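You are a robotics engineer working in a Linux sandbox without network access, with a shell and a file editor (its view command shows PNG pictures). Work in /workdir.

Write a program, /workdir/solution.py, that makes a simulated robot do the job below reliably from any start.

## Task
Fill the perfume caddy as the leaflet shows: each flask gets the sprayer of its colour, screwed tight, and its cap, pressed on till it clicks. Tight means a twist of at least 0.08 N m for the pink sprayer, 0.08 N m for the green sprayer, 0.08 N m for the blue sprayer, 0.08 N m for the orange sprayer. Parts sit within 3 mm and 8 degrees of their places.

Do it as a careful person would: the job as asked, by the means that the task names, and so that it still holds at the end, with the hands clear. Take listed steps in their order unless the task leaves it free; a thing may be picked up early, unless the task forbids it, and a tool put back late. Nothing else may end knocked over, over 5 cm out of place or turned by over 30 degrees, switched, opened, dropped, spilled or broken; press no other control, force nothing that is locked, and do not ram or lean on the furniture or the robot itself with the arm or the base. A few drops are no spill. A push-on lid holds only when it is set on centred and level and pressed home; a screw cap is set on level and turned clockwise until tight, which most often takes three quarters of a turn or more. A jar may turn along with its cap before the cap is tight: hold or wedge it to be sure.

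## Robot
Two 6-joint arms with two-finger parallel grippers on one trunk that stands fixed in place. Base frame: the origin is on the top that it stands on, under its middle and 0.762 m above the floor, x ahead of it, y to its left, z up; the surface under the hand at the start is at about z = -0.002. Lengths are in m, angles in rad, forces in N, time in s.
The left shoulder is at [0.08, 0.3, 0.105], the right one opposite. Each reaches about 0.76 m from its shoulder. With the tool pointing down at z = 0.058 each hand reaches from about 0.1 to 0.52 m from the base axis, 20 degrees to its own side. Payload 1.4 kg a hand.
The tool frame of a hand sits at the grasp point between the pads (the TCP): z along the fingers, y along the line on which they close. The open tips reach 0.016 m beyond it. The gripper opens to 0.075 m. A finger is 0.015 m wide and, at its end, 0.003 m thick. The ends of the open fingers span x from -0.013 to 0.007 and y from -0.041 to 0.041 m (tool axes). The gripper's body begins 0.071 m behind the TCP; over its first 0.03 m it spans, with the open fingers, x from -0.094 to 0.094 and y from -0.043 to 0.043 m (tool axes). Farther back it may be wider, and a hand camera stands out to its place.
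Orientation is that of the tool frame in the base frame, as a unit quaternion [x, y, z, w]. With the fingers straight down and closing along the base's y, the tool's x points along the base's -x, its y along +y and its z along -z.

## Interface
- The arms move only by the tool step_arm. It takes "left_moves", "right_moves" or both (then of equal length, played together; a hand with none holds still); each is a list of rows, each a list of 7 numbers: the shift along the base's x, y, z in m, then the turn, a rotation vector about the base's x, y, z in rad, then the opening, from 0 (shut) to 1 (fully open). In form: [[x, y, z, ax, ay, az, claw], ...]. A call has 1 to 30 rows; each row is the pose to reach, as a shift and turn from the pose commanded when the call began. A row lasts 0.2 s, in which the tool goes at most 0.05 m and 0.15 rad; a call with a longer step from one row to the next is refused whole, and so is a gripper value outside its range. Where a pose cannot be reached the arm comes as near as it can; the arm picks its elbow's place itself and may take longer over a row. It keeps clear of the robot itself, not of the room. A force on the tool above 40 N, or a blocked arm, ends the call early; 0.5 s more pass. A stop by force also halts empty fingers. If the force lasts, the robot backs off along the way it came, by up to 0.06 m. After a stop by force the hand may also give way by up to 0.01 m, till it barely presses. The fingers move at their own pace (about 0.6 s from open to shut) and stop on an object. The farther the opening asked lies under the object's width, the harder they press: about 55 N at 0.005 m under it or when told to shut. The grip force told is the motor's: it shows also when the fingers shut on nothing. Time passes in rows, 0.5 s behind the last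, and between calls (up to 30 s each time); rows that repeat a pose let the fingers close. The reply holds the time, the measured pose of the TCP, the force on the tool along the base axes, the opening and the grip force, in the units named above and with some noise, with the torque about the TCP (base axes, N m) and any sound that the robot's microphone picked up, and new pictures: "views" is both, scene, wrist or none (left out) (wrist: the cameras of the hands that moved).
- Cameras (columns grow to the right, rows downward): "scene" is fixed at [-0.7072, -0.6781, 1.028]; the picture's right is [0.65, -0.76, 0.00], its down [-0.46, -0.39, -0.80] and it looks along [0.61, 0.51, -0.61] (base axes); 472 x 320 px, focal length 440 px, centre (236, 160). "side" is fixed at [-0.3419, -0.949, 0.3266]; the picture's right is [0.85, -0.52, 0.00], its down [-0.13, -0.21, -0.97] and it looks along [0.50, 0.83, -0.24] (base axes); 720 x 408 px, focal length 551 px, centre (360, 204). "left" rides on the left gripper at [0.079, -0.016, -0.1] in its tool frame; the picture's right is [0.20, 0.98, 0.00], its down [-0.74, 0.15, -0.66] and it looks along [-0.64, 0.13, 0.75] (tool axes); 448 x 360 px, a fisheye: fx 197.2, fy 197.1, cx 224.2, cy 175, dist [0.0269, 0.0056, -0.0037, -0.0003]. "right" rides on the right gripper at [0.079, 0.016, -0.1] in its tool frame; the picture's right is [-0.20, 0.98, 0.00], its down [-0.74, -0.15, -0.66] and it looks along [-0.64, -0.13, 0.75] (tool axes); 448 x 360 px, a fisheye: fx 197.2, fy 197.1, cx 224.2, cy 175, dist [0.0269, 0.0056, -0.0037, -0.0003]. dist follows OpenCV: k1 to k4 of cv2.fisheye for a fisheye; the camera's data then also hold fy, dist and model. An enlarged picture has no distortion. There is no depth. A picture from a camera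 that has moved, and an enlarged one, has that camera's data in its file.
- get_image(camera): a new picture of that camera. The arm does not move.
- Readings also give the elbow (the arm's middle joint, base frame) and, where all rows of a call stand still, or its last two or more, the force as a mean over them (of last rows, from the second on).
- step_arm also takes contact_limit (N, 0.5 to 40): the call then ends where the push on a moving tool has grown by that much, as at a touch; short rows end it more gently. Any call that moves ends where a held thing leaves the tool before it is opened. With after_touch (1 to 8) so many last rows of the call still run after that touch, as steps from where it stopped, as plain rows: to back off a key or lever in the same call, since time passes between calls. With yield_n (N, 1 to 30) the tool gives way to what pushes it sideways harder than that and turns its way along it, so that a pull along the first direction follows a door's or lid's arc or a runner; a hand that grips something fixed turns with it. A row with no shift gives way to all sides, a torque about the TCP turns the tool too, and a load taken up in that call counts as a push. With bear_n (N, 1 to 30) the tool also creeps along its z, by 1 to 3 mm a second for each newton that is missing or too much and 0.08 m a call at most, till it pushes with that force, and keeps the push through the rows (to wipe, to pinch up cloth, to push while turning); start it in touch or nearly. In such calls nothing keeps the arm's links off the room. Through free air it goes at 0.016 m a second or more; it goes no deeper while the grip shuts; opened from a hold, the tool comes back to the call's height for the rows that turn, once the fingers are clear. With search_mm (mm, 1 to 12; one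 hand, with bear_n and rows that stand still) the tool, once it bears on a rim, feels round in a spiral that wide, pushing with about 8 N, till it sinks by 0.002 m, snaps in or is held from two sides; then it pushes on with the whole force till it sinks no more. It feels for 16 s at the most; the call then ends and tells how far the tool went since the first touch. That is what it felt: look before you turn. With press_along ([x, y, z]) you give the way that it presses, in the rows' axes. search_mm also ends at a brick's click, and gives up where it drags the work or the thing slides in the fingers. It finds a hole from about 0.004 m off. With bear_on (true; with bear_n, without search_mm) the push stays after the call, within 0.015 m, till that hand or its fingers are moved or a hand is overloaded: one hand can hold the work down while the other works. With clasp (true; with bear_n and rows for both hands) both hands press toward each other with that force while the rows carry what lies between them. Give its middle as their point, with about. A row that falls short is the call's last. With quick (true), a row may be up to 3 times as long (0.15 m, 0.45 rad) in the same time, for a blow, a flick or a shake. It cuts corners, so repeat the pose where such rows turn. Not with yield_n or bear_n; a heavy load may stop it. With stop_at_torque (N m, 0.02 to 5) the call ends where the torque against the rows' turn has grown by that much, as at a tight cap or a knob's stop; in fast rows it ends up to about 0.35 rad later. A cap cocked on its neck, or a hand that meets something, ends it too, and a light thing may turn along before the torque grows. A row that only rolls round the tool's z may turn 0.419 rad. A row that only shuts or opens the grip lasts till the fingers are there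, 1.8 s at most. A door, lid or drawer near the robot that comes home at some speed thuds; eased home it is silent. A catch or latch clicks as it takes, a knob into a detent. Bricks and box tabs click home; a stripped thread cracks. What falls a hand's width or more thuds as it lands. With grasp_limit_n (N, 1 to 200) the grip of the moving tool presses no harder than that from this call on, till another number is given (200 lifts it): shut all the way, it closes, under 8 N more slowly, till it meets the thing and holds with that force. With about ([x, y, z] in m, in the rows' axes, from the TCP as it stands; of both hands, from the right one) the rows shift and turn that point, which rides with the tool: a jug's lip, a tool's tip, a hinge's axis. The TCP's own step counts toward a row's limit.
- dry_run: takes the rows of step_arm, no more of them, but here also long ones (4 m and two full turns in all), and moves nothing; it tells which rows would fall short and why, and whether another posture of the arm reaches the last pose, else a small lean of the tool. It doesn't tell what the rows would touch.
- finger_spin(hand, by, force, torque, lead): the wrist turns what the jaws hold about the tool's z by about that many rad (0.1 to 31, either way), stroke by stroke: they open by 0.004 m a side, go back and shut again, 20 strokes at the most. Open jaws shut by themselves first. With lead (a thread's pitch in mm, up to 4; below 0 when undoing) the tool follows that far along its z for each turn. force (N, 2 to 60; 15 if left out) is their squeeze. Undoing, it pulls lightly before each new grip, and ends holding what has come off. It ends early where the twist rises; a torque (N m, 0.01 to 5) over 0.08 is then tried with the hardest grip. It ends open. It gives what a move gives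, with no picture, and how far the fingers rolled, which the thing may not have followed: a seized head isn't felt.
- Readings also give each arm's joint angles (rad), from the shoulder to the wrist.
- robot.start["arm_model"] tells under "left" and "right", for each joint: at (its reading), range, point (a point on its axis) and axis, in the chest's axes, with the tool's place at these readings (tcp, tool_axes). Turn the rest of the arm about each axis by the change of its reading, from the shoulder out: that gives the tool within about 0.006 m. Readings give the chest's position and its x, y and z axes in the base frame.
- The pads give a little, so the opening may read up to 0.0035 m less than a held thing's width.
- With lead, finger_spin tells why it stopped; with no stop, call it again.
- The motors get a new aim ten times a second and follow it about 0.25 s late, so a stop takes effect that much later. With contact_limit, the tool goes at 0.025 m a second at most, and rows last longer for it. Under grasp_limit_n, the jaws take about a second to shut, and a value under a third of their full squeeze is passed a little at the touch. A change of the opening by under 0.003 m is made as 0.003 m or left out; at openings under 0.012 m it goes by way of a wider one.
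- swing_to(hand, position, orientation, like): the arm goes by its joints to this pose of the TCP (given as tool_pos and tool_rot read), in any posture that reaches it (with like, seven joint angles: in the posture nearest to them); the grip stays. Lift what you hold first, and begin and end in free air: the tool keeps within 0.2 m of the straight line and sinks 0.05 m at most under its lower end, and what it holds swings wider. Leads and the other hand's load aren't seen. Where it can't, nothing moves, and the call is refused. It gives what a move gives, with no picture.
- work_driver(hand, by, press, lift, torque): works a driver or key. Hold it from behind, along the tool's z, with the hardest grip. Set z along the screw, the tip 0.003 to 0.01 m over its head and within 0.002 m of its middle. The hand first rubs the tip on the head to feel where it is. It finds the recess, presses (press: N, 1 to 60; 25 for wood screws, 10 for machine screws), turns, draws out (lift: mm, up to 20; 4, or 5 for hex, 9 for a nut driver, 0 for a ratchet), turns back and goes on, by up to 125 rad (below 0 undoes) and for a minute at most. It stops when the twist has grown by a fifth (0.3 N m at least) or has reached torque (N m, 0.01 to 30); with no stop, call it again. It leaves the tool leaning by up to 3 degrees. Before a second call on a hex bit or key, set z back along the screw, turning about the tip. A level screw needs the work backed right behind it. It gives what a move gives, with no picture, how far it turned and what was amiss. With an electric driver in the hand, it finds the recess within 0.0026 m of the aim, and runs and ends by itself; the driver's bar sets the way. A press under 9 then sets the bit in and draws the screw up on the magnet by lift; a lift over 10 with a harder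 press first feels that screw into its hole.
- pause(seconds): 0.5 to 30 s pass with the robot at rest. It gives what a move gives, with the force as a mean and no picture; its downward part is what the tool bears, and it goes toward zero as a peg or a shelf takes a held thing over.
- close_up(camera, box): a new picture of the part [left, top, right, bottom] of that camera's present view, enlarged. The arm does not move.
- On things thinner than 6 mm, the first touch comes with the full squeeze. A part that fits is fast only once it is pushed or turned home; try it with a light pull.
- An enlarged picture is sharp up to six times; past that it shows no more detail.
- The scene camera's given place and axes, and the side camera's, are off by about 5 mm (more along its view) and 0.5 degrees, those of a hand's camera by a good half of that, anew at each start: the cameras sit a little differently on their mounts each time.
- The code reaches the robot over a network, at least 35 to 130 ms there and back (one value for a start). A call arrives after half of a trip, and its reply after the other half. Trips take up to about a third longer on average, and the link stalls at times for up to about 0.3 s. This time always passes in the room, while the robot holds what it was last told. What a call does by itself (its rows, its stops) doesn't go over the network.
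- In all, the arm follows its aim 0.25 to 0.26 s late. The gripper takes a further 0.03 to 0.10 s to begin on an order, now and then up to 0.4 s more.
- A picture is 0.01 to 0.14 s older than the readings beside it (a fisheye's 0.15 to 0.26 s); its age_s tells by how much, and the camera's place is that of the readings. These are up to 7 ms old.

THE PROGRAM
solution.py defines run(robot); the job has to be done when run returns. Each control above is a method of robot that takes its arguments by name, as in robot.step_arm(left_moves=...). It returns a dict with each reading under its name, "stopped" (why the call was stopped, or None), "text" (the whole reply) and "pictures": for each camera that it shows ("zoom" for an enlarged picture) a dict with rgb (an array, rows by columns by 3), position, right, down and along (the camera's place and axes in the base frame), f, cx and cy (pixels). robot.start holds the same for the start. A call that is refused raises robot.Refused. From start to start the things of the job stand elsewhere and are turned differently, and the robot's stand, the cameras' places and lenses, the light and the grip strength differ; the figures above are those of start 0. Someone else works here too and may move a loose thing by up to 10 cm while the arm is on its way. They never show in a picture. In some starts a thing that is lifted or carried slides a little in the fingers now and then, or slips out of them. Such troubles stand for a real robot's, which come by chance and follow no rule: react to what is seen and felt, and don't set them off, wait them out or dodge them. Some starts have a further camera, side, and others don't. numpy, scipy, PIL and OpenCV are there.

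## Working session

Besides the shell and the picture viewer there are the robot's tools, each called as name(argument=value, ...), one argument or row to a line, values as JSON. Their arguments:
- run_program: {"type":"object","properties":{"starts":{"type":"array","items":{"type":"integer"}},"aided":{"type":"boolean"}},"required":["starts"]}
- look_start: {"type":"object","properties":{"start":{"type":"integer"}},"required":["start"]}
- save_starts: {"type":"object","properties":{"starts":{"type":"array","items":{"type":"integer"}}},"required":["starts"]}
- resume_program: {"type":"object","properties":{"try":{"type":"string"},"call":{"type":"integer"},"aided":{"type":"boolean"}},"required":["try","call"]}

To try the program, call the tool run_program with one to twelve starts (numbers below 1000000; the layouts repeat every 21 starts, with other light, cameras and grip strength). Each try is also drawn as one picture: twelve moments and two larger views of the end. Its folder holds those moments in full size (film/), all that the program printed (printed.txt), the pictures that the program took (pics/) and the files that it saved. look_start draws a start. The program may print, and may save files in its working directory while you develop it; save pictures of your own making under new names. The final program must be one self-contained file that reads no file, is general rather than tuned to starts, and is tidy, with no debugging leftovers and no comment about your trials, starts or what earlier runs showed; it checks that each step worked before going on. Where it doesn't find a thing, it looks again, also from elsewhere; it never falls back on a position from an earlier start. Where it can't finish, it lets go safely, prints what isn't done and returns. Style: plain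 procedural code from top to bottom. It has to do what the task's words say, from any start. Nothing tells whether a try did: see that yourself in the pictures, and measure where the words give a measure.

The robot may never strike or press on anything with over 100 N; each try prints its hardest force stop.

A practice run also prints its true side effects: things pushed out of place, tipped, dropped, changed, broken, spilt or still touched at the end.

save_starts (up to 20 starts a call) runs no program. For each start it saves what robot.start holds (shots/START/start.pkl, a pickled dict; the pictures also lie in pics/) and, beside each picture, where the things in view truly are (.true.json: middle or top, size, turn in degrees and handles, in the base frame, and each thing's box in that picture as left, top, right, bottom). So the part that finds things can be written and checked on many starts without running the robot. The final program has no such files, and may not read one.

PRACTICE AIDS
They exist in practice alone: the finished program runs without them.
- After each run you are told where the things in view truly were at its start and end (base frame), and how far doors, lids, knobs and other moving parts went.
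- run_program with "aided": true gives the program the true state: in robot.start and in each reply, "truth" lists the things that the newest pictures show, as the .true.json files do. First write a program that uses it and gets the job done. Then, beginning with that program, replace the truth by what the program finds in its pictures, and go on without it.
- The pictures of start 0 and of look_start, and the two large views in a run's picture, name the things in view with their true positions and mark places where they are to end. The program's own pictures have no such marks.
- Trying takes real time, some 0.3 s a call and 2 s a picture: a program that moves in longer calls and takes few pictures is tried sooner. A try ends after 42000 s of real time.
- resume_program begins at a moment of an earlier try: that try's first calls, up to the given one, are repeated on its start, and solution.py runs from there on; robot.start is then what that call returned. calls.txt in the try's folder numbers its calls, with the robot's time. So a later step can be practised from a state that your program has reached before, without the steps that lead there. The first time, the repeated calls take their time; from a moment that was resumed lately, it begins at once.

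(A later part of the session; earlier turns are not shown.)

```bash
cd /workdir && cat src/10_looking.py src/12_job.py
```

```text
# ---------------------------------------------------------------- moving and looking

# Tool poses high over the table for the first survey: x, y, z (m), look and lean (degrees).
SURVEY = dict(
    right=[(0.27, -0.30, 0.15, 0, 0), (0.22, -0.41, 0.15, -5, 0), (0.28, -0.46, 0.17, -60, -10),
           (0.36, -0.42, 0.15, -115, 20), (0.39, -0.44, 0.16, -10, -8), (0.37, -0.42, 0.15, 75, 10),
           (0.22, -0.43, 0.15, 65, 20), (0.30, -0.29, 0.15, 95, 25), (0.30, -0.13, 0.14, 135, 5),
           (0.26, -0.03, 0.17, 60, -10), (0.265, -0.04, 0.14, -35, 18), (0.24, -0.16, 0.17, 0, -8),
           (0.29, -0.20, 0.14, -80, -15), (0.28, -0.27, 0.13, 30, 8)],
    left=[(0.27, 0.30, 0.15, 0, 0), (0.21, 0.28, 0.15, 40, 0), (0.33, 0.28, 0.15, 100, 20),
          (0.34, 0.32, 0.17, -15, -8), (0.32, 0.30, 0.15, -95, 25), (0.22, 0.24, 0.15, -70, 0),
          (0.30, 0.12, 0.14, -135, 5), (0.27, -0.04, 0.16, -90, -15), (0.26, -0.07, 0.17, -45, -22),
          (0.26, 0.04, 0.135, 30, 18), (0.28, 0.14, 0.14, 65, -15), (0.24, 0.16, 0.15, -5, 0)])
RIG_FOUND, ALIKE, STILL_THERE = 0.4, 0.33, 0.22
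BOARD_CREEP, SLIDING = np.array([MM, MM, 0, 0, 0, 0.1 * DEG]), np.array([0.01, 0.01, 1e-5, 1e-5, 1e-5, 0.03])


class Setback(Exception):
    """A step that didn't work out, and may be tried anew."""


def survey_joints(arm, nearer=0.0):
    rows = np.array(SURVEY[arm.name])
    return inverse(arm.base, tool_pose(rows[:, :3] - nearer * X, rows[:, 3] * DEG, rows[:, 4] * DEG))


def straight(arm, pose, pace=0.4, **options):
    return follow(arm, inverse(arm.base, line(aim(arm), pose)), pace, **options)


def set_opening(arm, opening, **options):
    send(arm, [arm.command], opening, **options)


def travel(arm, path):
    """Follows a path through free air."""
    stopped = follow(arm, path, 0.7 if arm.held else 1.0)
    if stopped:
        raise Setback(f"the {arm.name} arm stopped on its way: {stopped}")


def go(world, arm, goal):
    """Moves to these joint angles by a clear way."""
    path = plan_path(world, arm, goal)
    if path is None:
        raise Setback(f"no clear way for the {arm.name} arm")
    for q in path:
        travel(arm, q)


def park(world, arm):
    if span(joints(arm) - parking_joints(arm)) > 0.03:
        go(world, arm, parking_joints(arm))


def scenery(world, *parts):
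    """Everything but the given parts that may hide something from a camera."""
    return others_than(world, *parts) + [body for arm in world.arms for body in hand_bodies(tool(arm), arm.width)]


def survey(world, nearer):
    """Looks over the table with both hands, calibrates the arms and finds the things."""
    stops = []
    for arm in world.arms:
        set_calibration(arm, CALIBRATION_MEAN)
        travel(arm, inverse(arm.base, line(aim(arm), tool_pose([0.25, 0.3 * arm.side, 0.15]))))
    for arm in world.arms[::-1]:
        for q in survey_joints(arm, nearer):
            travel(arm, q)
            stops.append(make_stop(arm, overview(arm)))
        travel(arm, parking_joints(arm))
    matches, wide = match_stops(stops), [stop.views[0] for stop in stops]
    align_stops(stops, matches)
    world.origin = world.board.pose = world.caddy.pose = world.shunned.pose = find_rig(wide)
    fit = align_to_rig(stops, world.rig, (8 * MM, 5 * MM, 3 * MM), matches)
    if fit.support < RIG_FOUND:
        raise Setback("the caddy and its board are nowhere to be seen")
    adopt(fit)
    world.chest, world.in_doubt = find_chest(wide, world.rig), False
    for arm in world.arms:
        learn_light(arm, wide, world.origin)
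        arm.doubt[BASE, BASE] += np.diag(BOARD_CREEP ** 2)
    space, views = paint_space(wide, world), [view for stop in stops for view in stop.views]
    for part in world.parts:
        part.guesses = [fit.pose for fit in sightings(world, part, views, space) if fit.likeness > ALIKE - 0.08]
        part.pose = part.guesses.pop(0) if part.guesses else None
    note_clutter(world, space)


def resting_view(arm):
    """The wide picture, once the arm has come to rest."""
    send(arm, [arm.command])
    return wide_view(arm)


def overview(arm):
    return [resting_view(arm), zoom_view(arm, [100, 8, 230, 160]), zoom_view(arm, [218, 8, 348, 160])]


def take_bearings(world, arm, views):
    """Trims the arm's calibration on the rig for this posture, and notes parts that have gone."""
    stop = make_stop(arm, views)
    align_to_rig([stop], world.rig, (4 * MM, 2.5 * MM), others=scenery(world, *world.rig))
    arm.slack = stop.slack
    carry_along(arm)
    eye = stop.pose[:3, 3]
    for part in world.parts:
        if part.pose is not None and norm(part.pose[:3, 3] - eye) < 0.35:
            points = to_world(part.pose, (part.core.corners + part.core.middle) / 2)
            if in_picture(views[0], points).all() and not hidden(points, eye, scenery(world, part), 2 * MM).any():
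                bare = look_up(painted(views[0], "ground"), project(views[0], points)).mean() > 0.8
                part.missed = part.missed + 1 if bare else 0
    return views


def look(world, arm, points):
    """An enlarged picture of the points."""
    return take_bearings(world, arm, [view for view in (resting_view(arm), view_of(arm, points)) if view])[-1]


def viewpoint(world, arm, points, blocking, unlike=(), steep=0.65, nearest=0.16):
    """Joint angles from which the arm's camera sees the points, along none of the `unlike` lines."""
    middle, here, balls, others = points.mean(0), joints(arm), riding_balls(arm), others_than(world, arm.held)

    def aimed(facing, lean, skew, apart, up, aside):
        target = arm.mount[:3, 3] + unit(np.stack([up, aside, 1 + 0 * up], -1)) * apart[..., None]
        return frame(middle, turn(Z, facing) @ turn(X, skew) @ turn(Y, lean) @ DOWN) @ frame(-target)

    def worth(*values):
        poses = aimed(*values)
        q, eyes = inverse(arm.base, poses), (poses @ arm.mount)[:, :3, 3]
        lowest = to_world(poses, [(0, 0, 0.016), (-0.095, 0, -0.048)])[..., 2].min(1) - world.board.pose[2, 3]
        total = (HOPELESS - 20 * values[3] - 3 * span(q - here) - 6 * np.abs(unit(eyes - middle)[:, 2] - steep)
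                 - 10 * ramp(lowest, 0.052, 0.02))
        for sight in unlike:
            total -= 12 * np.maximum(np.abs(unit(eyes - middle) @ unit(sight)) - 0.5, 0)
        good = joint_room(arm, q) > 0.08
        total[good] += np.minimum(clearance(world, arm, q[good], balls, others, arm.other) / MM - 17, 0) - HOPELESS
        total[good] -= 14 * np.mean([hidden(eyes[good], point, blocking, 2 * MM) for point in points], 0)
        return total

    values, _ = search(worth, (-3.1, 3.1), (-1.1, 0.7), (-0.6, 0.6), (nearest, 0.34), (-0.45, -0.05), (-0.3, 0.3))
    q = inverse(arm.base, aimed(*values))
    if clearance(world, arm, q[None], balls, others, arm.other)[0] < 8 * MM:
        raise Setback(f"no place for the {arm.name} arm to look from")
    return q


def move_rig(world, change, with_board):
    """Notes that the caddy has moved, alone or with the board, and with them what they bear."""
    on_board = [part for part in world.parts
                if part.pose is not None and all(part is not arm.held for arm in world.arms)
                and ground_under(world, part.pose[:3, 3]) > world.origin[2, 3] + (TABLE_TOP + 1) * MM]
    for body in [*world.rig, *on_board] if with_board else [world.caddy] + [part for part in on_board if part.seated]:
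        body.pose = change @ body.pose


def check_rig(world, tolerance=2.5 * MM):
    """When in doubt, looks whether the caddy or the board has moved."""
    if not world.in_doubt:
        return
    arm, views, world.in_doubt = nearest_arm(world, world.caddy.pose[:3, 3]), [], False
    park(world, arm.other)
    set_calibration(arm, arm.belief)
    corners = to_world(world.caddy.pose, world.caddy.solids[0].corners)
    for _ in range(3):
        sights = [view.pose[:3, 3] - corners.mean(0) for view in views[::3]]
        go(world, arm, viewpoint(world, arm, corners, [], sights, 0.8, 0.25))
        views += overview(arm)

    def support(body, spread=SLIDING, reaches=(3 * MM,)):
        return refine(body, views, spread, reaches, others_than(world, *world.rig))

    fits = [placed(world.caddy, shifted(pose, (world.origin - pose)[2, 3] * Z))
            for pose in (world.caddy.pose, *find_bar(views[::3]))]
    pose = max(fits, key=lambda fit: support(fit, reaches=(*FAR_REACHES, 3 * MM))).pose
    if norm(to_world(pose, world.caddy.solids[0].corners) - corners).mean() < tolerance:
        return
    both = make_body("rig", world.board.solids + world.caddy.solids, pose)
    support(both, reaches=(5 * MM, 3 * MM))
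    moved, stayed = [support(placed(world.board, place), SLIDING / 100) for place in (both.pose, world.board.pose)]
    move_rig(world, (both.pose if moved > stayed else pose) @ invert(world.caddy.pose), moved > stayed)


def confirm(world, body, views, spread):
    """Trims the pose of a body that was seen before, if it is still there."""
    if 0 < refine(body, views, np.multiply(spread, MM), (3 * MM, 2 * MM), scenery(world, body)) < STILL_THERE:
        body.seated = False
        raise Setback(f"the {body.name} is no longer where it was")


def spine(part):
    """A few points along the part's axis."""
    return to_world(part.pose, np.outer(np.linspace(part.corners[:, 2].min(), part.corners[:, 2].max(), 7)[1:-1], Z))


def surroundings(part, margin):
    return (to_world(part.pose, part.corners)[::3, None] + box(*[(-margin, margin)] * 3)).reshape(-1, 3)


def nearest_arm(world, point):
    return min(world.arms, key=lambda arm: norm(arm.base[:3, 3] - point))


def find_mouth(cap, views, others):
    """Turns a cap end over end if the views speak for its bore being at the other end."""
    poses, evidence = [cap.pose, cap.pose @ frame(0.4 * MM * Z, turn(Y, np.pi))], []
    for pose in poses:
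        bore = make_body("bore", cap.solids[1:], pose)
        facing = [view for view in views if unit(pose[:3, 3] - view.pose[:3, 3]) @ pose[:3, 2] > 0.4]
        support = refine(bore, facing, np.repeat([0.4 * MM, 0.03], 3), (2 * MM,), others)
        evidence.append(support - 0.3 if support else 0)
    cap.pose = poses[np.argmax(evidence)]


def inspect(world, part):
    """Looks from two sides or more at where the part is thought to be, and tells whether it is there."""
    arm, others, part.views = nearest_arm(world, part.pose[:3, 3]), others_than(world, part), []
    park(world, arm.other)

    def look_from_elsewhere(unlike):
        go(world, arm, viewpoint(world, arm, spine(part), others, unlike))
        part.views.append(look(world, arm, surroundings(part, 14 * MM)))

    look_from_elsewhere([])
    for _ in range(2):
        look_from_elsewhere([view.pose[:3, 3] - part.pose[:3, 3] for view in part.views])
        _, poses = likely_poses(world, part, part.views, to_world(part.pose, part.core.middle))
        fit = fit_part(part, [part.pose] + poses, part.views, others)
        moved, part.pose, part.likeness, part.missed = norm(spine(fit) - spine(part)).max(), fit.pose, fit.likeness, 0
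        if fit.likeness < ALIKE - 0.1 or fit.likeness > ALIKE + 0.1 and moved < 8 * MM:
            break
    if part.kind == "cap" and part.likeness > ALIKE:
        if abs(part.pose[2, 2]) < 0.7:
            look_from_elsewhere([Z, np.cross(Z, part.pose[:3, 2])])
            refine(part, part.views, np.repeat([2 * MM, 0.1], 3), others=others)
        find_mouth(part, part.views, others)
    return part.likeness > ALIKE


def try_guesses(world, part, guesses):
    """Inspects the guessed poses in turn till the part is found."""
    for part.pose in guesses:
        try:
            if inspect(world, part):
                return True
        except Setback as setback:
            print(setback)
    part.pose = None
    return False


def guesses_from(world, part, stops):
    space = paint_space([views[0] for views in stops], world)
    return [fit.pose for fit in sightings(world, part, sum(stops, []), space) if fit.likeness > ALIKE - 0.08]


def locate(world, part):
    """Finds the part: where it was thought to be, else around there, else anywhere on the table."""
    stops, guesses, part.guesses = [], part.guesses, []
    if part.pose is not None:
        around = part.pose[:3, 3] * (1, 1, 0) + box(*[(-0.06, 0, 0.06)] * 2, (world.board.pose[2, 3] - 0.015,))
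        if try_guesses(world, part, [part.pose] + guesses):
            return
        arm = nearest_arm(world, around[4])
        for _ in range(4):
            sights = [views[0].pose[:3, 3] - around[4] for views in stops]
            go(world, arm, viewpoint(world, arm, around, others_than(world), sights, 0.8, 0.27))
            stops.append(take_bearings(world, arm, [resting_view(arm), view_of(arm, 2 * around - around[4])]))
        if try_guesses(world, part, guesses_from(world, part, stops)[:2]):
            return
    for arm in world.arms:
        park(world, arm.other)
        places = survey_joints(arm)
        for q in places[clearance(world, arm, places, riding_balls(arm), others_than(world), arm.other) > 0.012]:
            go(world, arm, q)
            stops.append(take_bearings(world, arm, overview(arm)))
    if not try_guesses(world, part, guesses_from(world, part, stops)):
        raise Setback(f"the {part.name} is nowhere to be seen")


# ---------------------------------------------------------------- the job

MOST_TRIES, MOST_SECONDS = 7, 6000


def finished(part):
    return part.seated and (part.fast or part.kind not in ("sprayer", "cap"))


def next_part(world):
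    """The first part in the leaflet's order that isn't done and can be worked on."""
    for part in world.parts:
        base = bearer(world, part)
        if not finished(part) and part.tries < MOST_TRIES and (base is world.caddy or finished(base)):
            return part
    return None


def recover(world):
    """Gets both hands empty and out of tight places."""
    for arm in world.arms:
        if arm.opening < MM and not (arm.held and holds_on(arm)):
            let_go(arm)
        withdraw(arm)
    for arm in world.arms:
        if arm.held:
            put_down(world, arm)


def work_on(world, part):
    part.tries += 1
    recover(world)
    check_rig(world)
    bring(world, part)
    if part.kind == "sprayer" and not part.fast:
        screw(world, part)
    if part.kind == "cap" and not part.fast:
        press(world, part)


def look_over(world):
    """Looks whether the topmost parts are still in their places, and under those that aren't."""
    for part in world.parts[::-1]:
        if part.seated and not any(other.seated and bearer(world, other) is part for other in world.parts):
            part.seated = inspect(world, part) and in_place(world, part)


def attempt(world, step, *arguments):
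    """Runs a step and tells whether it went without a setback."""
    try:
        step(world, *arguments)
    except (Setback, ValueError, world.arms[0].robot.Refused) as setback:
        print(f"Setback: {setback}.")
        world.in_doubt = True
        return False
    return True


def make_world(robot):
    left, right = arms = [make_arm(robot, name) for name in ("left", "right")]
    left.other, right.other = right, left
    board, caddy = rig = [make_body("board", board_solids()), make_body("caddy", caddy_solids())]
    parts = [make_part(kind, colour) for kind in ("flask", "sprayer", "cap") for colour in COLOURS]
    return Record(arms=arms, rig=rig, board=board, caddy=caddy, shunned=make_body("shunned", shunned_solids()),
                  parts=parts + [make_part("funnel"), make_part("dropper")], in_doubt=False, room_made=False)


def stand_back(world, arm):
    """Lowers what the hand still holds onto whatever is under it, lets go and moves clear."""
    if arm.held:
        arm.way_out = tool(arm)
        straight(arm, rested(world, arm.held, arm.held.pose) @ invert(arm.grip), 0.15, contact_limit=8)
        let_go(arm)
    park(world, arm)


def fill_caddy(world):
    for _ in range(3):
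        while next_part(world) and max(arm.time for arm in world.arms) < MOST_SECONDS:
            attempt(world, work_on, next_part(world))
        if attempt(world, recover) and attempt(world, look_over) and not next_part(world):
            break
    for arm in world.arms:
        attempt(world, stand_back, arm)


def run(robot):
    world = make_world(robot)
    if any(attempt(world, survey, nearer) for nearer in (0, 0.015, 0.03)):
        fill_caddy(world)
    undone = [part.name for part in world.parts if not finished(part)]
    print("Not done: " + ", ".join(undone) if undone else "The caddy is filled.")
```

```bash
cd /workdir && cat src/11_handling.py
```

```text
# ---------------------------------------------------------------- handling the parts

SQUEEZE, SCREWING_SQUEEZE, HARDEST_SQUEEZE, HARDEST_PRESS, HARDEST_PULL = 25, 32, 200, 34, 22
THREAD_PITCH, SCREWED_DOWN, TIGHT_TWIST = 2.4 * MM, 6 * MM, 0.16


def home_in(arm, goal, tolerance=0.8 * MM):
    """Takes out what the joints' friction has left of the way to the goal."""
    for _ in range(3):
        miss = difference(goal, tool(arm))
        if norm(miss[:3] * (1, 1, 0.5)) > tolerance:
            send(arm, [nudged(arm.command, 0.7 * np.clip(miss, -3 * MM, 3 * MM))])
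    arm.lag = np.clip(inverse(arm.given_base, arm.command) - as_read(arm, inverse(arm.base, goal)), -DEG, DEG)


def centred(grip, height):
    """A pose in the hand as pads that close at this height of its axis leave it: midway between them."""
    axis, point = grip[:3, 2], to_world(grip, height * Z)
    swing = turn(unit(np.cross(Y, axis)), np.arcsin(axis[1]))
    return frame(point * (1, 0, 1), swing @ grip[:3, :3]) @ frame(-height * Z)


def holds_on(arm):
    return max(arm.hold_width - 4.5 * MM, 0.8 * MM) < arm.width < arm.hold_width + 2.5 * MM


def work_loose(world, arm, goal):
    """Twists a stuck sprayer to and fro, easing it up and outward, till it comes free."""
    part, start, outward = arm.held, arm.held.pose, stuck_beside_hole(world, arm.held)
    hand = invert(start) @ goal

    def twisted(stroke, angles):
        eased = shifted(start, outward * min(stroke / 2, 6) * MM)
        return inverse(arm.base, eased @ frame(rotation=turn(Z, angles)) @ hand)

    angles = np.arange(-8, 9) * 0.1
    q = twisted(0, angles)
    room = clearance(world, arm, q, hand_balls(arm, 0.032), others_than(world, part))
    stretches = ndimage.label((room > 0) & (joint_room(arm, q) > 0.05) | (angles == 0))[0]
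    angles = np.sort(sorted(angles[stretches == stretches[8]], key=abs)[:9])
    world.in_doubt = True
    for stroke in range(40):
        q = twisted(stroke, angles[::(-1) ** stroke])
        set_opening(arm, arm.hold_width + 2 * FINGER_GAP)
        straight(arm, forward(arm.base, q[0]))
        home_in(arm, forward(arm.base, q[0]))
        send(arm, [arm.command] * 2, 0, grasp_limit_n=HARDEST_SQUEEZE)
        arm.grip = invert(hand)
        pulling = [pressing(arm, each, 4 * Z + 3 * outward, start[:3, 3]) for each in q]
        if follow(arm, pulling, 0.7) or not holds_on(arm):
            break
        if norm(part.pose[:3, 3] - start[:3, 3]) > 18 * MM and part.pose[2, 3] > start[2, 3] + 8 * MM:
            return
    let_go(arm)
    part.pose = start
    raise Setback(f"the {part.name} is stuck")


def take(world, pick):
    """Grips a part and lifts it. Returns the arm that holds it."""
    part, arm, grip = pick.part, pick.arm, invert(pick.tool) @ pick.part.pose
    part.failed_picks.append(pick)
    park(world, arm.other)
    set_opening(arm, pick.hold.opening)
    go(world, arm, inverse(arm.base, shifted(pick.tool, pick.way)))
    confirm(world, part, [look(world, arm, surroundings(part, 5 * MM))], (1, 1, 0.3, 3, 3, 8))
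    goal = part.pose @ invert(grip)
    arm.way_out, arm.hold_width = shifted(goal, pick.way), pick.hold.width
    if straight(arm, shifted(goal, pick.way * 0.3), 0.3) or straight(arm, shifted(goal, 1.5 * MM * Z), 0.2):
        raise Setback(f"the hand met something on its way to the {part.name}")
    if norm(difference(tool(arm), goal)[:3]) > 6.5 * MM:
        raise Setback(f"the hand didn't get to the {part.name}")
    home_in(arm, shifted(goal, 0.7 * MM * Z))
    send(arm, [arm.command] * 3, 0, grasp_limit_n=SQUEEZE)
    if not holds_on(arm):
        raise Setback(f"the fingers didn't close on the {part.name} as planned")
    arm.held, arm.grip, part.seated, part.fast = part, centred(invert(tool(arm)) @ part.pose, pick.height), False, False
    if pick.hold is FIRM_HOLD:
        work_loose(world, arm, goal)
    if withdraw(arm) or not holds_on(arm):
        raise Setback(f"the {part.name} didn't come up with the hand")
    part.failed_picks = []
    return arm


def withdraw(arm):
    """Leaves a tight place by the way that the hand came."""
    way_out, arm.way_out = arm.way_out, None
    return way_out is not None and straight(arm, way_out, 0.3)


def let_go(arm):
    set_opening(arm, max(arm.hold_width, arm.width) + 2 * FINGER_GAP)
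    arm.held = None
    withdraw(arm)


def check_grip(world, arm, around, witness=False):
    """Measures how the held part sits in the hand. The other camera helps if told to, or if the part has slid."""
    part, expected = arm.held, arm.grip
    points = np.vstack([surroundings(part, 8 * MM), around])
    spread, reaches = np.repeat([1.5 * MM, 0.05], 3), (5 * MM, 3 * MM, 2 * MM)

    def sits_as_expected():
        part.pose = tool(arm) @ expected
        refine(part, part.views, spread, reaches, scenery(world, part))
        moved = norm(spine(part) - spine(placed(part, tool(arm) @ expected))).max()
        return moved < 2.5 * MM and likeness(part, part.views, scenery(world, part)) > ALIKE + 0.05

    part.views = [look(world, arm, points)]
    if witness or not sits_as_expected():
        watched = to_world(part.pose, np.outer(part.corners[:, 2].min() + np.array([-0.02, 0, 0.015, 0.03]), Z))
        sight = part.views[0].pose[:3, 3] - watched[1]
        if norm(watched[1] - arm.other.base[:3, 3]) < 0.7:
            blocking = scenery(world, part, bearer(world, part))
            go(world, arm.other, viewpoint(world, arm.other, watched, blocking, [sight], 0.35))
            part.views.append(look(world, arm.other, np.vstack([surroundings(part, 14 * MM), around])))
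        if not sits_as_expected():
            slides = frame(box((-6, 0, 6), (0,), (-6, 0, 6, 12))[:, None] * MM, turn(Y, np.arange(-30, 31, 10) * DEG))
            poses = (tool(arm) @ frame(10 * MM * Z) @ slides @ frame(-10 * MM * Z) @ expected).reshape(-1, 4, 4)
            part.pose = fit_part(part, [part.pose, *poses], part.views, scenery(world, part)).pose
    arm.grip = invert(tool(arm)) @ part.pose


def put_down(world, arm):
    """Lays the held part where it is easier to take."""
    part = arm.held
    park(world, arm.other)
    stopover = choose_stopover(world, arm)
    goal = stopover.released @ invert(arm.grip)
    go(world, arm, inverse(arm.base, shifted(goal, 0.04 * Z)))
    check_grip(world, arm, [stopover.resting[:3, 3]])
    arm.way_out = tool(arm)
    goal = rested(world, part, goal @ arm.grip) @ invert(arm.grip)
    straight(arm, shifted(goal, 0.01 * Z), 0.3)
    straight(arm, goal, 0.15)
    let_go(arm)
    part.pose = stopover.resting


def lower(arm, goal, heights):
    """Lowers the hand through the heights over the goal. Where it is held up, it tries again a little to the side."""
    drift, count = np.zeros(3), np.arange(10)
    for height in heights:
        for aside in turn(Z, 2.4 * count)[:, 0] * np.sqrt(count)[:, None] * 0.8 * MM:
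            if aside.any():
                straight(arm, shifted(goal, (difference(tool(arm), goal)[2] + 3 * MM) * Z + aside - drift), 0.15)
            if straight(arm, shifted(goal, height * Z + aside - drift), 0.15):
                return False
            miss = difference(tool(arm), goal)[:3]
            if miss[2] < max(height + 3 * MM, 2 * MM):
                break
        else:
            return False
        drift = np.clip(drift + 0.3 * (miss - aside) * (1, 1, 0), -MM, MM)
    return True


def set_in(world, arm):
    """Brings the held part to its seat and lets go of it there, unless it sits badly in the hand."""
    part, base, entry = arm.held, bearer(world, arm.held), ENTRY[arm.held.kind] * MM
    for tried in range(4):
        (worth,), (spin,) = seating(world, arm, part, arm.grip[None], arm.hold_width)
        if worth < DETOUR - 4:
            break
        park(world, arm.other)
        target = spun(part, seat(world, part), spin)
        go(world, arm, inverse(arm.base, shifted(target, (entry + 14 * MM) * Z) @ invert(arm.grip)))
        check_grip(world, arm, surroundings(placed(part, target), 6 * MM), part.kind == "sprayer" or tried > 0)
        if part.pose[2, 2] < np.cos(5 * DEG):
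            continue
        confirm(world, base, part.views, (0.5, 0.5, 0.01, 0.01, 0.01, 2) if base is not world.caddy else [0.01] * 6)
        spin = heading(to_local(frame(rotation=seat(world, part)[:3, :3]), part.pose[:3, 0]))
        goal = spun(part, seat(world, part), spin) @ invert(arm.grip)
        arm.way_out = shifted(goal, (entry + 14 * MM) * Z)
        straight(arm, shifted(goal, (entry + 7 * MM) * Z), 0.15)
        home_in(arm, shifted(goal, (entry + 6 * MM) * Z))
        arm.clicked = False
        if lower(arm, goal, [*np.arange(entry - 6 * MM, 3 * MM, -9 * MM), -2 * MM]):
            arm.way_out, part.fast = shifted(goal, 0.03 * Z), arm.clicked and part.kind == "cap"
            let_go(arm)
            return True
        if withdraw(arm) or not holds_on(arm):
            raise Setback(f"the {part.name} left the hand over its seat")
    return False


def in_place(world, part):
    miss = to_local(seat(world, part), part.pose[:3, 3])
    low, high = (-8 * MM, 5 * MM) if part.kind == "sprayer" else (-3 * MM, 2 * MM)
    return norm(miss[:2]) < 2.4 * MM and low < miss[2] < high and part.pose[2, 2] > np.cos(6 * DEG)


def make_room(world):
    """Draws the board a little away from the chest, by one of its stands."""
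    hold, way, force, drawn = choose_handhold(world), -world.board.pose[:3, 1], 3.0, 0.0
    arm, world.room_made = hold.arm, True
    if hold.worth < -30:
        raise Setback("no way to hold the board")
    park(world, arm.other)
    set_opening(arm, 0.042)
    go(world, arm, inverse(arm.base, shifted(hold.tool, 0.03 * Z)))
    look(world, arm, hold.tool[:3, 3] + box(*[(-0.04, 0.04)] * 3))
    arm.way_out, arm.hold_width, world.in_doubt = tool(arm), 0.028, True
    stopped = straight(arm, hold.tool, 0.2) or send(arm, [arm.command] * 3, 0, grasp_limit_n=HARDEST_SQUEEZE)
    if stopped or not holds_on(arm):
        raise Setback("the fingers didn't close on the stand")
    while drawn < BOARD_DRAW - 3 * MM and force < HARDEST_PULL:
        goal = shifted(hold.tool, (drawn + 3 * MM) * way)
        if follow(arm, pressing(arm, inverse(arm.base, goal), force * way, goal[:3, 3]), 0.1):
            break
        before, drawn = drawn, difference(tool(arm), hold.tool)[:3] @ way
        force += drawn < before + 1.5 * MM
    move_rig(world, frame(drawn * way), True)
    straight(arm, shifted(hold.tool, drawn * way), 0.2)
    arm.way_out = shifted(hold.tool, drawn * way + 0.03 * Z)
    let_go(arm)
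    check_rig(world, 0)


def clear_the_way(world, part, pick):
    """Moves the board or a neighbour if it hems the part in. Tells whether it did."""
    far_back = to_local(world.board.pose, spine(part))[:, 1].max() > 0.09
    hemmed_in = pick.worth < TIGHT or len(part.failed_picks) > 1 and not in_a_hole(part)
    if far_back and hemmed_in and distance(world.chest, spine(part)).min() < 0.07 and not world.room_made:
        make_room(world)
        return True
    for other in grazed(world, pick) if pick.worth > HOPELESS else []:
        locate(world, other)
        instead = choose_pick(world, other)
        if instead.worth > TIGHT and not grazed(world, instead):
            put_down(world, take(world, instead))
            return True
    return False


def bring(world, part):
    """Takes the part to its seat, by way of the board where it has to be gripped anew."""
    for _ in range(6):
        locate(world, part)
        part.seated = in_place(world, part)
        if part.seated:
            return
        for other in world.parts:
            if other.missed > 1 and other.pose is not None:
                locate(world, other)
        pick = choose_pick(world, part)
        if clear_the_way(world, part, pick):
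            continue
        if pick.worth < BLOCKED:
            raise Setback(f"no way to take the {part.name}")
        arm = take(world, pick)
        check_rig(world)
        if not set_in(world, arm):
            put_down(world, arm)
    raise Setback(f"the {part.name} didn't get into its place")


def twist(arm):
    """The torque in N m with which the wrist turns clockwise: by its lag beyond friction, or as read if less."""
    lag = (inverse(arm.given_base, arm.command) - arm.q - 2 * JOINT_LAG)[5]
    return min(lag * JOINT_STIFFNESS[5], arm.torque[2])


def turn_collar(arm, top, facings):
    """One clockwise stroke through the facings, bearing down a little. Tells whether it ended tight."""
    follow(arm, inverse(arm.base, tool_pose(top - 3 * MM * Z, facings[:-6])), 1.1, stop_at_torque=TIGHT_TWIST)
    for facing in np.maximum(heading(-tool(arm)[:3, 0]) - np.arange(1, 5) * 8 * DEG, facings[-1] - 0.04):
        follow(arm, inverse(arm.base, tool_pose(top - 2 * MM * Z, facing)))
        if twist(arm) > TIGHT_TWIST:
            return True
    return False


def screw(world, sprayer):
    """Turns the sprayer clockwise by its collar, stroke by stroke, till it is tight."""
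    arm, others = nearest_arm(world, sprayer.pose[:3, 3]), others_than(world, sprayer)
    arm.hold_width, facings = HOLDS["sprayer"][0].width, np.arange(170, -170, -5) * DEG
    top, lowest = sprayer.pose[:3, 3] + 12 * MM * Z, seat(world, sprayer)[2, 3] - SCREWED_DOWN + 12 * MM
    q = inverse(arm.base, tool_pose(top, facings))
    free = (clearance(world, arm, q, hand_balls(arm, 0.031), others) > 4 * MM) & (joint_room(arm, q) > 0.12)
    stretches = ndimage.label(free)[0]
    facings = facings[free & (stretches == np.bincount(stretches, free).argmax())]
    if len(facings) < 12:
        raise Setback(f"no room to turn the {sprayer.name}")
    park(world, arm.other)
    set_opening(arm, arm.hold_width + 2 * FINGER_GAP)
    go(world, arm, inverse(arm.base, tool_pose(top + 0.035 * Z, facings[0])))
    confirm(world, sprayer, [look(world, arm, surroundings(sprayer, 5 * MM))], (1, 1, 0.3, 5, 5, 1))
    top, tight_strokes = np.r_[sprayer.pose[:2, 3], top[2]], 0
    for _ in range(int(24 / np.ptp(facings)) + 2):
        straight(arm, tool_pose(top, facings[0]), 0.3)
        arm.way_out = shifted(tool(arm), 0.035 * Z)
        send(arm, [arm.command] * 2, 0, grasp_limit_n=SCREWING_SQUEEZE)
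        if not holds_on(arm):
            raise Setback(f"the fingers didn't close on the {sprayer.name}'s collar")
        tight_strokes = tight_strokes + 1 if turn_collar(arm, top, facings) else 0
        facing, last_twist = heading(-tool(arm)[:3, 0]), twist(arm)
        top[2] = max(top[2] - THREAD_PITCH * (facings[0] - facing) / (2 * np.pi), lowest)
        set_opening(arm, arm.hold_width + 2 * FINGER_GAP)
        arm.way_out = shifted(tool(arm), 0.035 * Z)
        if tight_strokes == 2:
            break
        follow(arm, inverse(arm.base, tool_pose(top, facings[facings > facing - 0.05][::-1])), 1.1)
        arm.way_out = shifted(tool(arm), 0.035 * Z)
    withdraw(arm)
    locate(world, sprayer)
    if tight_strokes < 2 or to_local(seat(world, sprayer), sprayer.pose[:3, 3])[2] > 1.2 * MM - SCREWED_DOWN:
        raise Setback(f"the {sprayer.name} isn't screwed down tight")
    sprayer.fast = True
    print(f"The {sprayer.name} is tight at {last_twist:.2f} N m.")


def press(world, cap):
    """Presses on the cap with shut fingertips, harder and harder, till it clicks."""
    arm, top = nearest_arm(world, cap.pose[:3, 3]), to_world(cap.pose, 14 * MM * Z)
    tools = tool_pose(top, np.arange(-180, 180, 10) * DEG) @ frame(np.array([-2, 0, -16]) * MM)
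    worth = stroke_worth(world, arm, cap, tools, 0.02 * Z, 0) - 3 * span(inverse(arm.base, tools) - joints(arm))
    goal = tools[worth.argmax()]
    park(world, arm.other)
    set_opening(arm, 3 * MM)
    go(world, arm, inverse(arm.base, shifted(goal, 0.02 * Z)))
    confirm(world, cap, [look(world, arm, surroundings(cap, 0.02))], (0.5, 0.5, 0.2, 1, 1, 1))
    arm.way_out, arm.clicked = tool(arm), False
    straight(arm, shifted(goal, 5 * MM * Z), 0.2)
    home_in(arm, shifted(goal, 4 * MM * Z))
    for force in np.linspace(6, HARDEST_PRESS, 8):
        if follow(arm, pressing(arm, inverse(arm.base, goal), -force * Z, top), 0.2) or arm.clicked:
            break
    follow(arm, inverse(arm.base, goal), 0.5)
    withdraw(arm)
    cap.fast = arm.clicked
    if not cap.fast:
        raise Setback(f"the {cap.name} didn't click")
```

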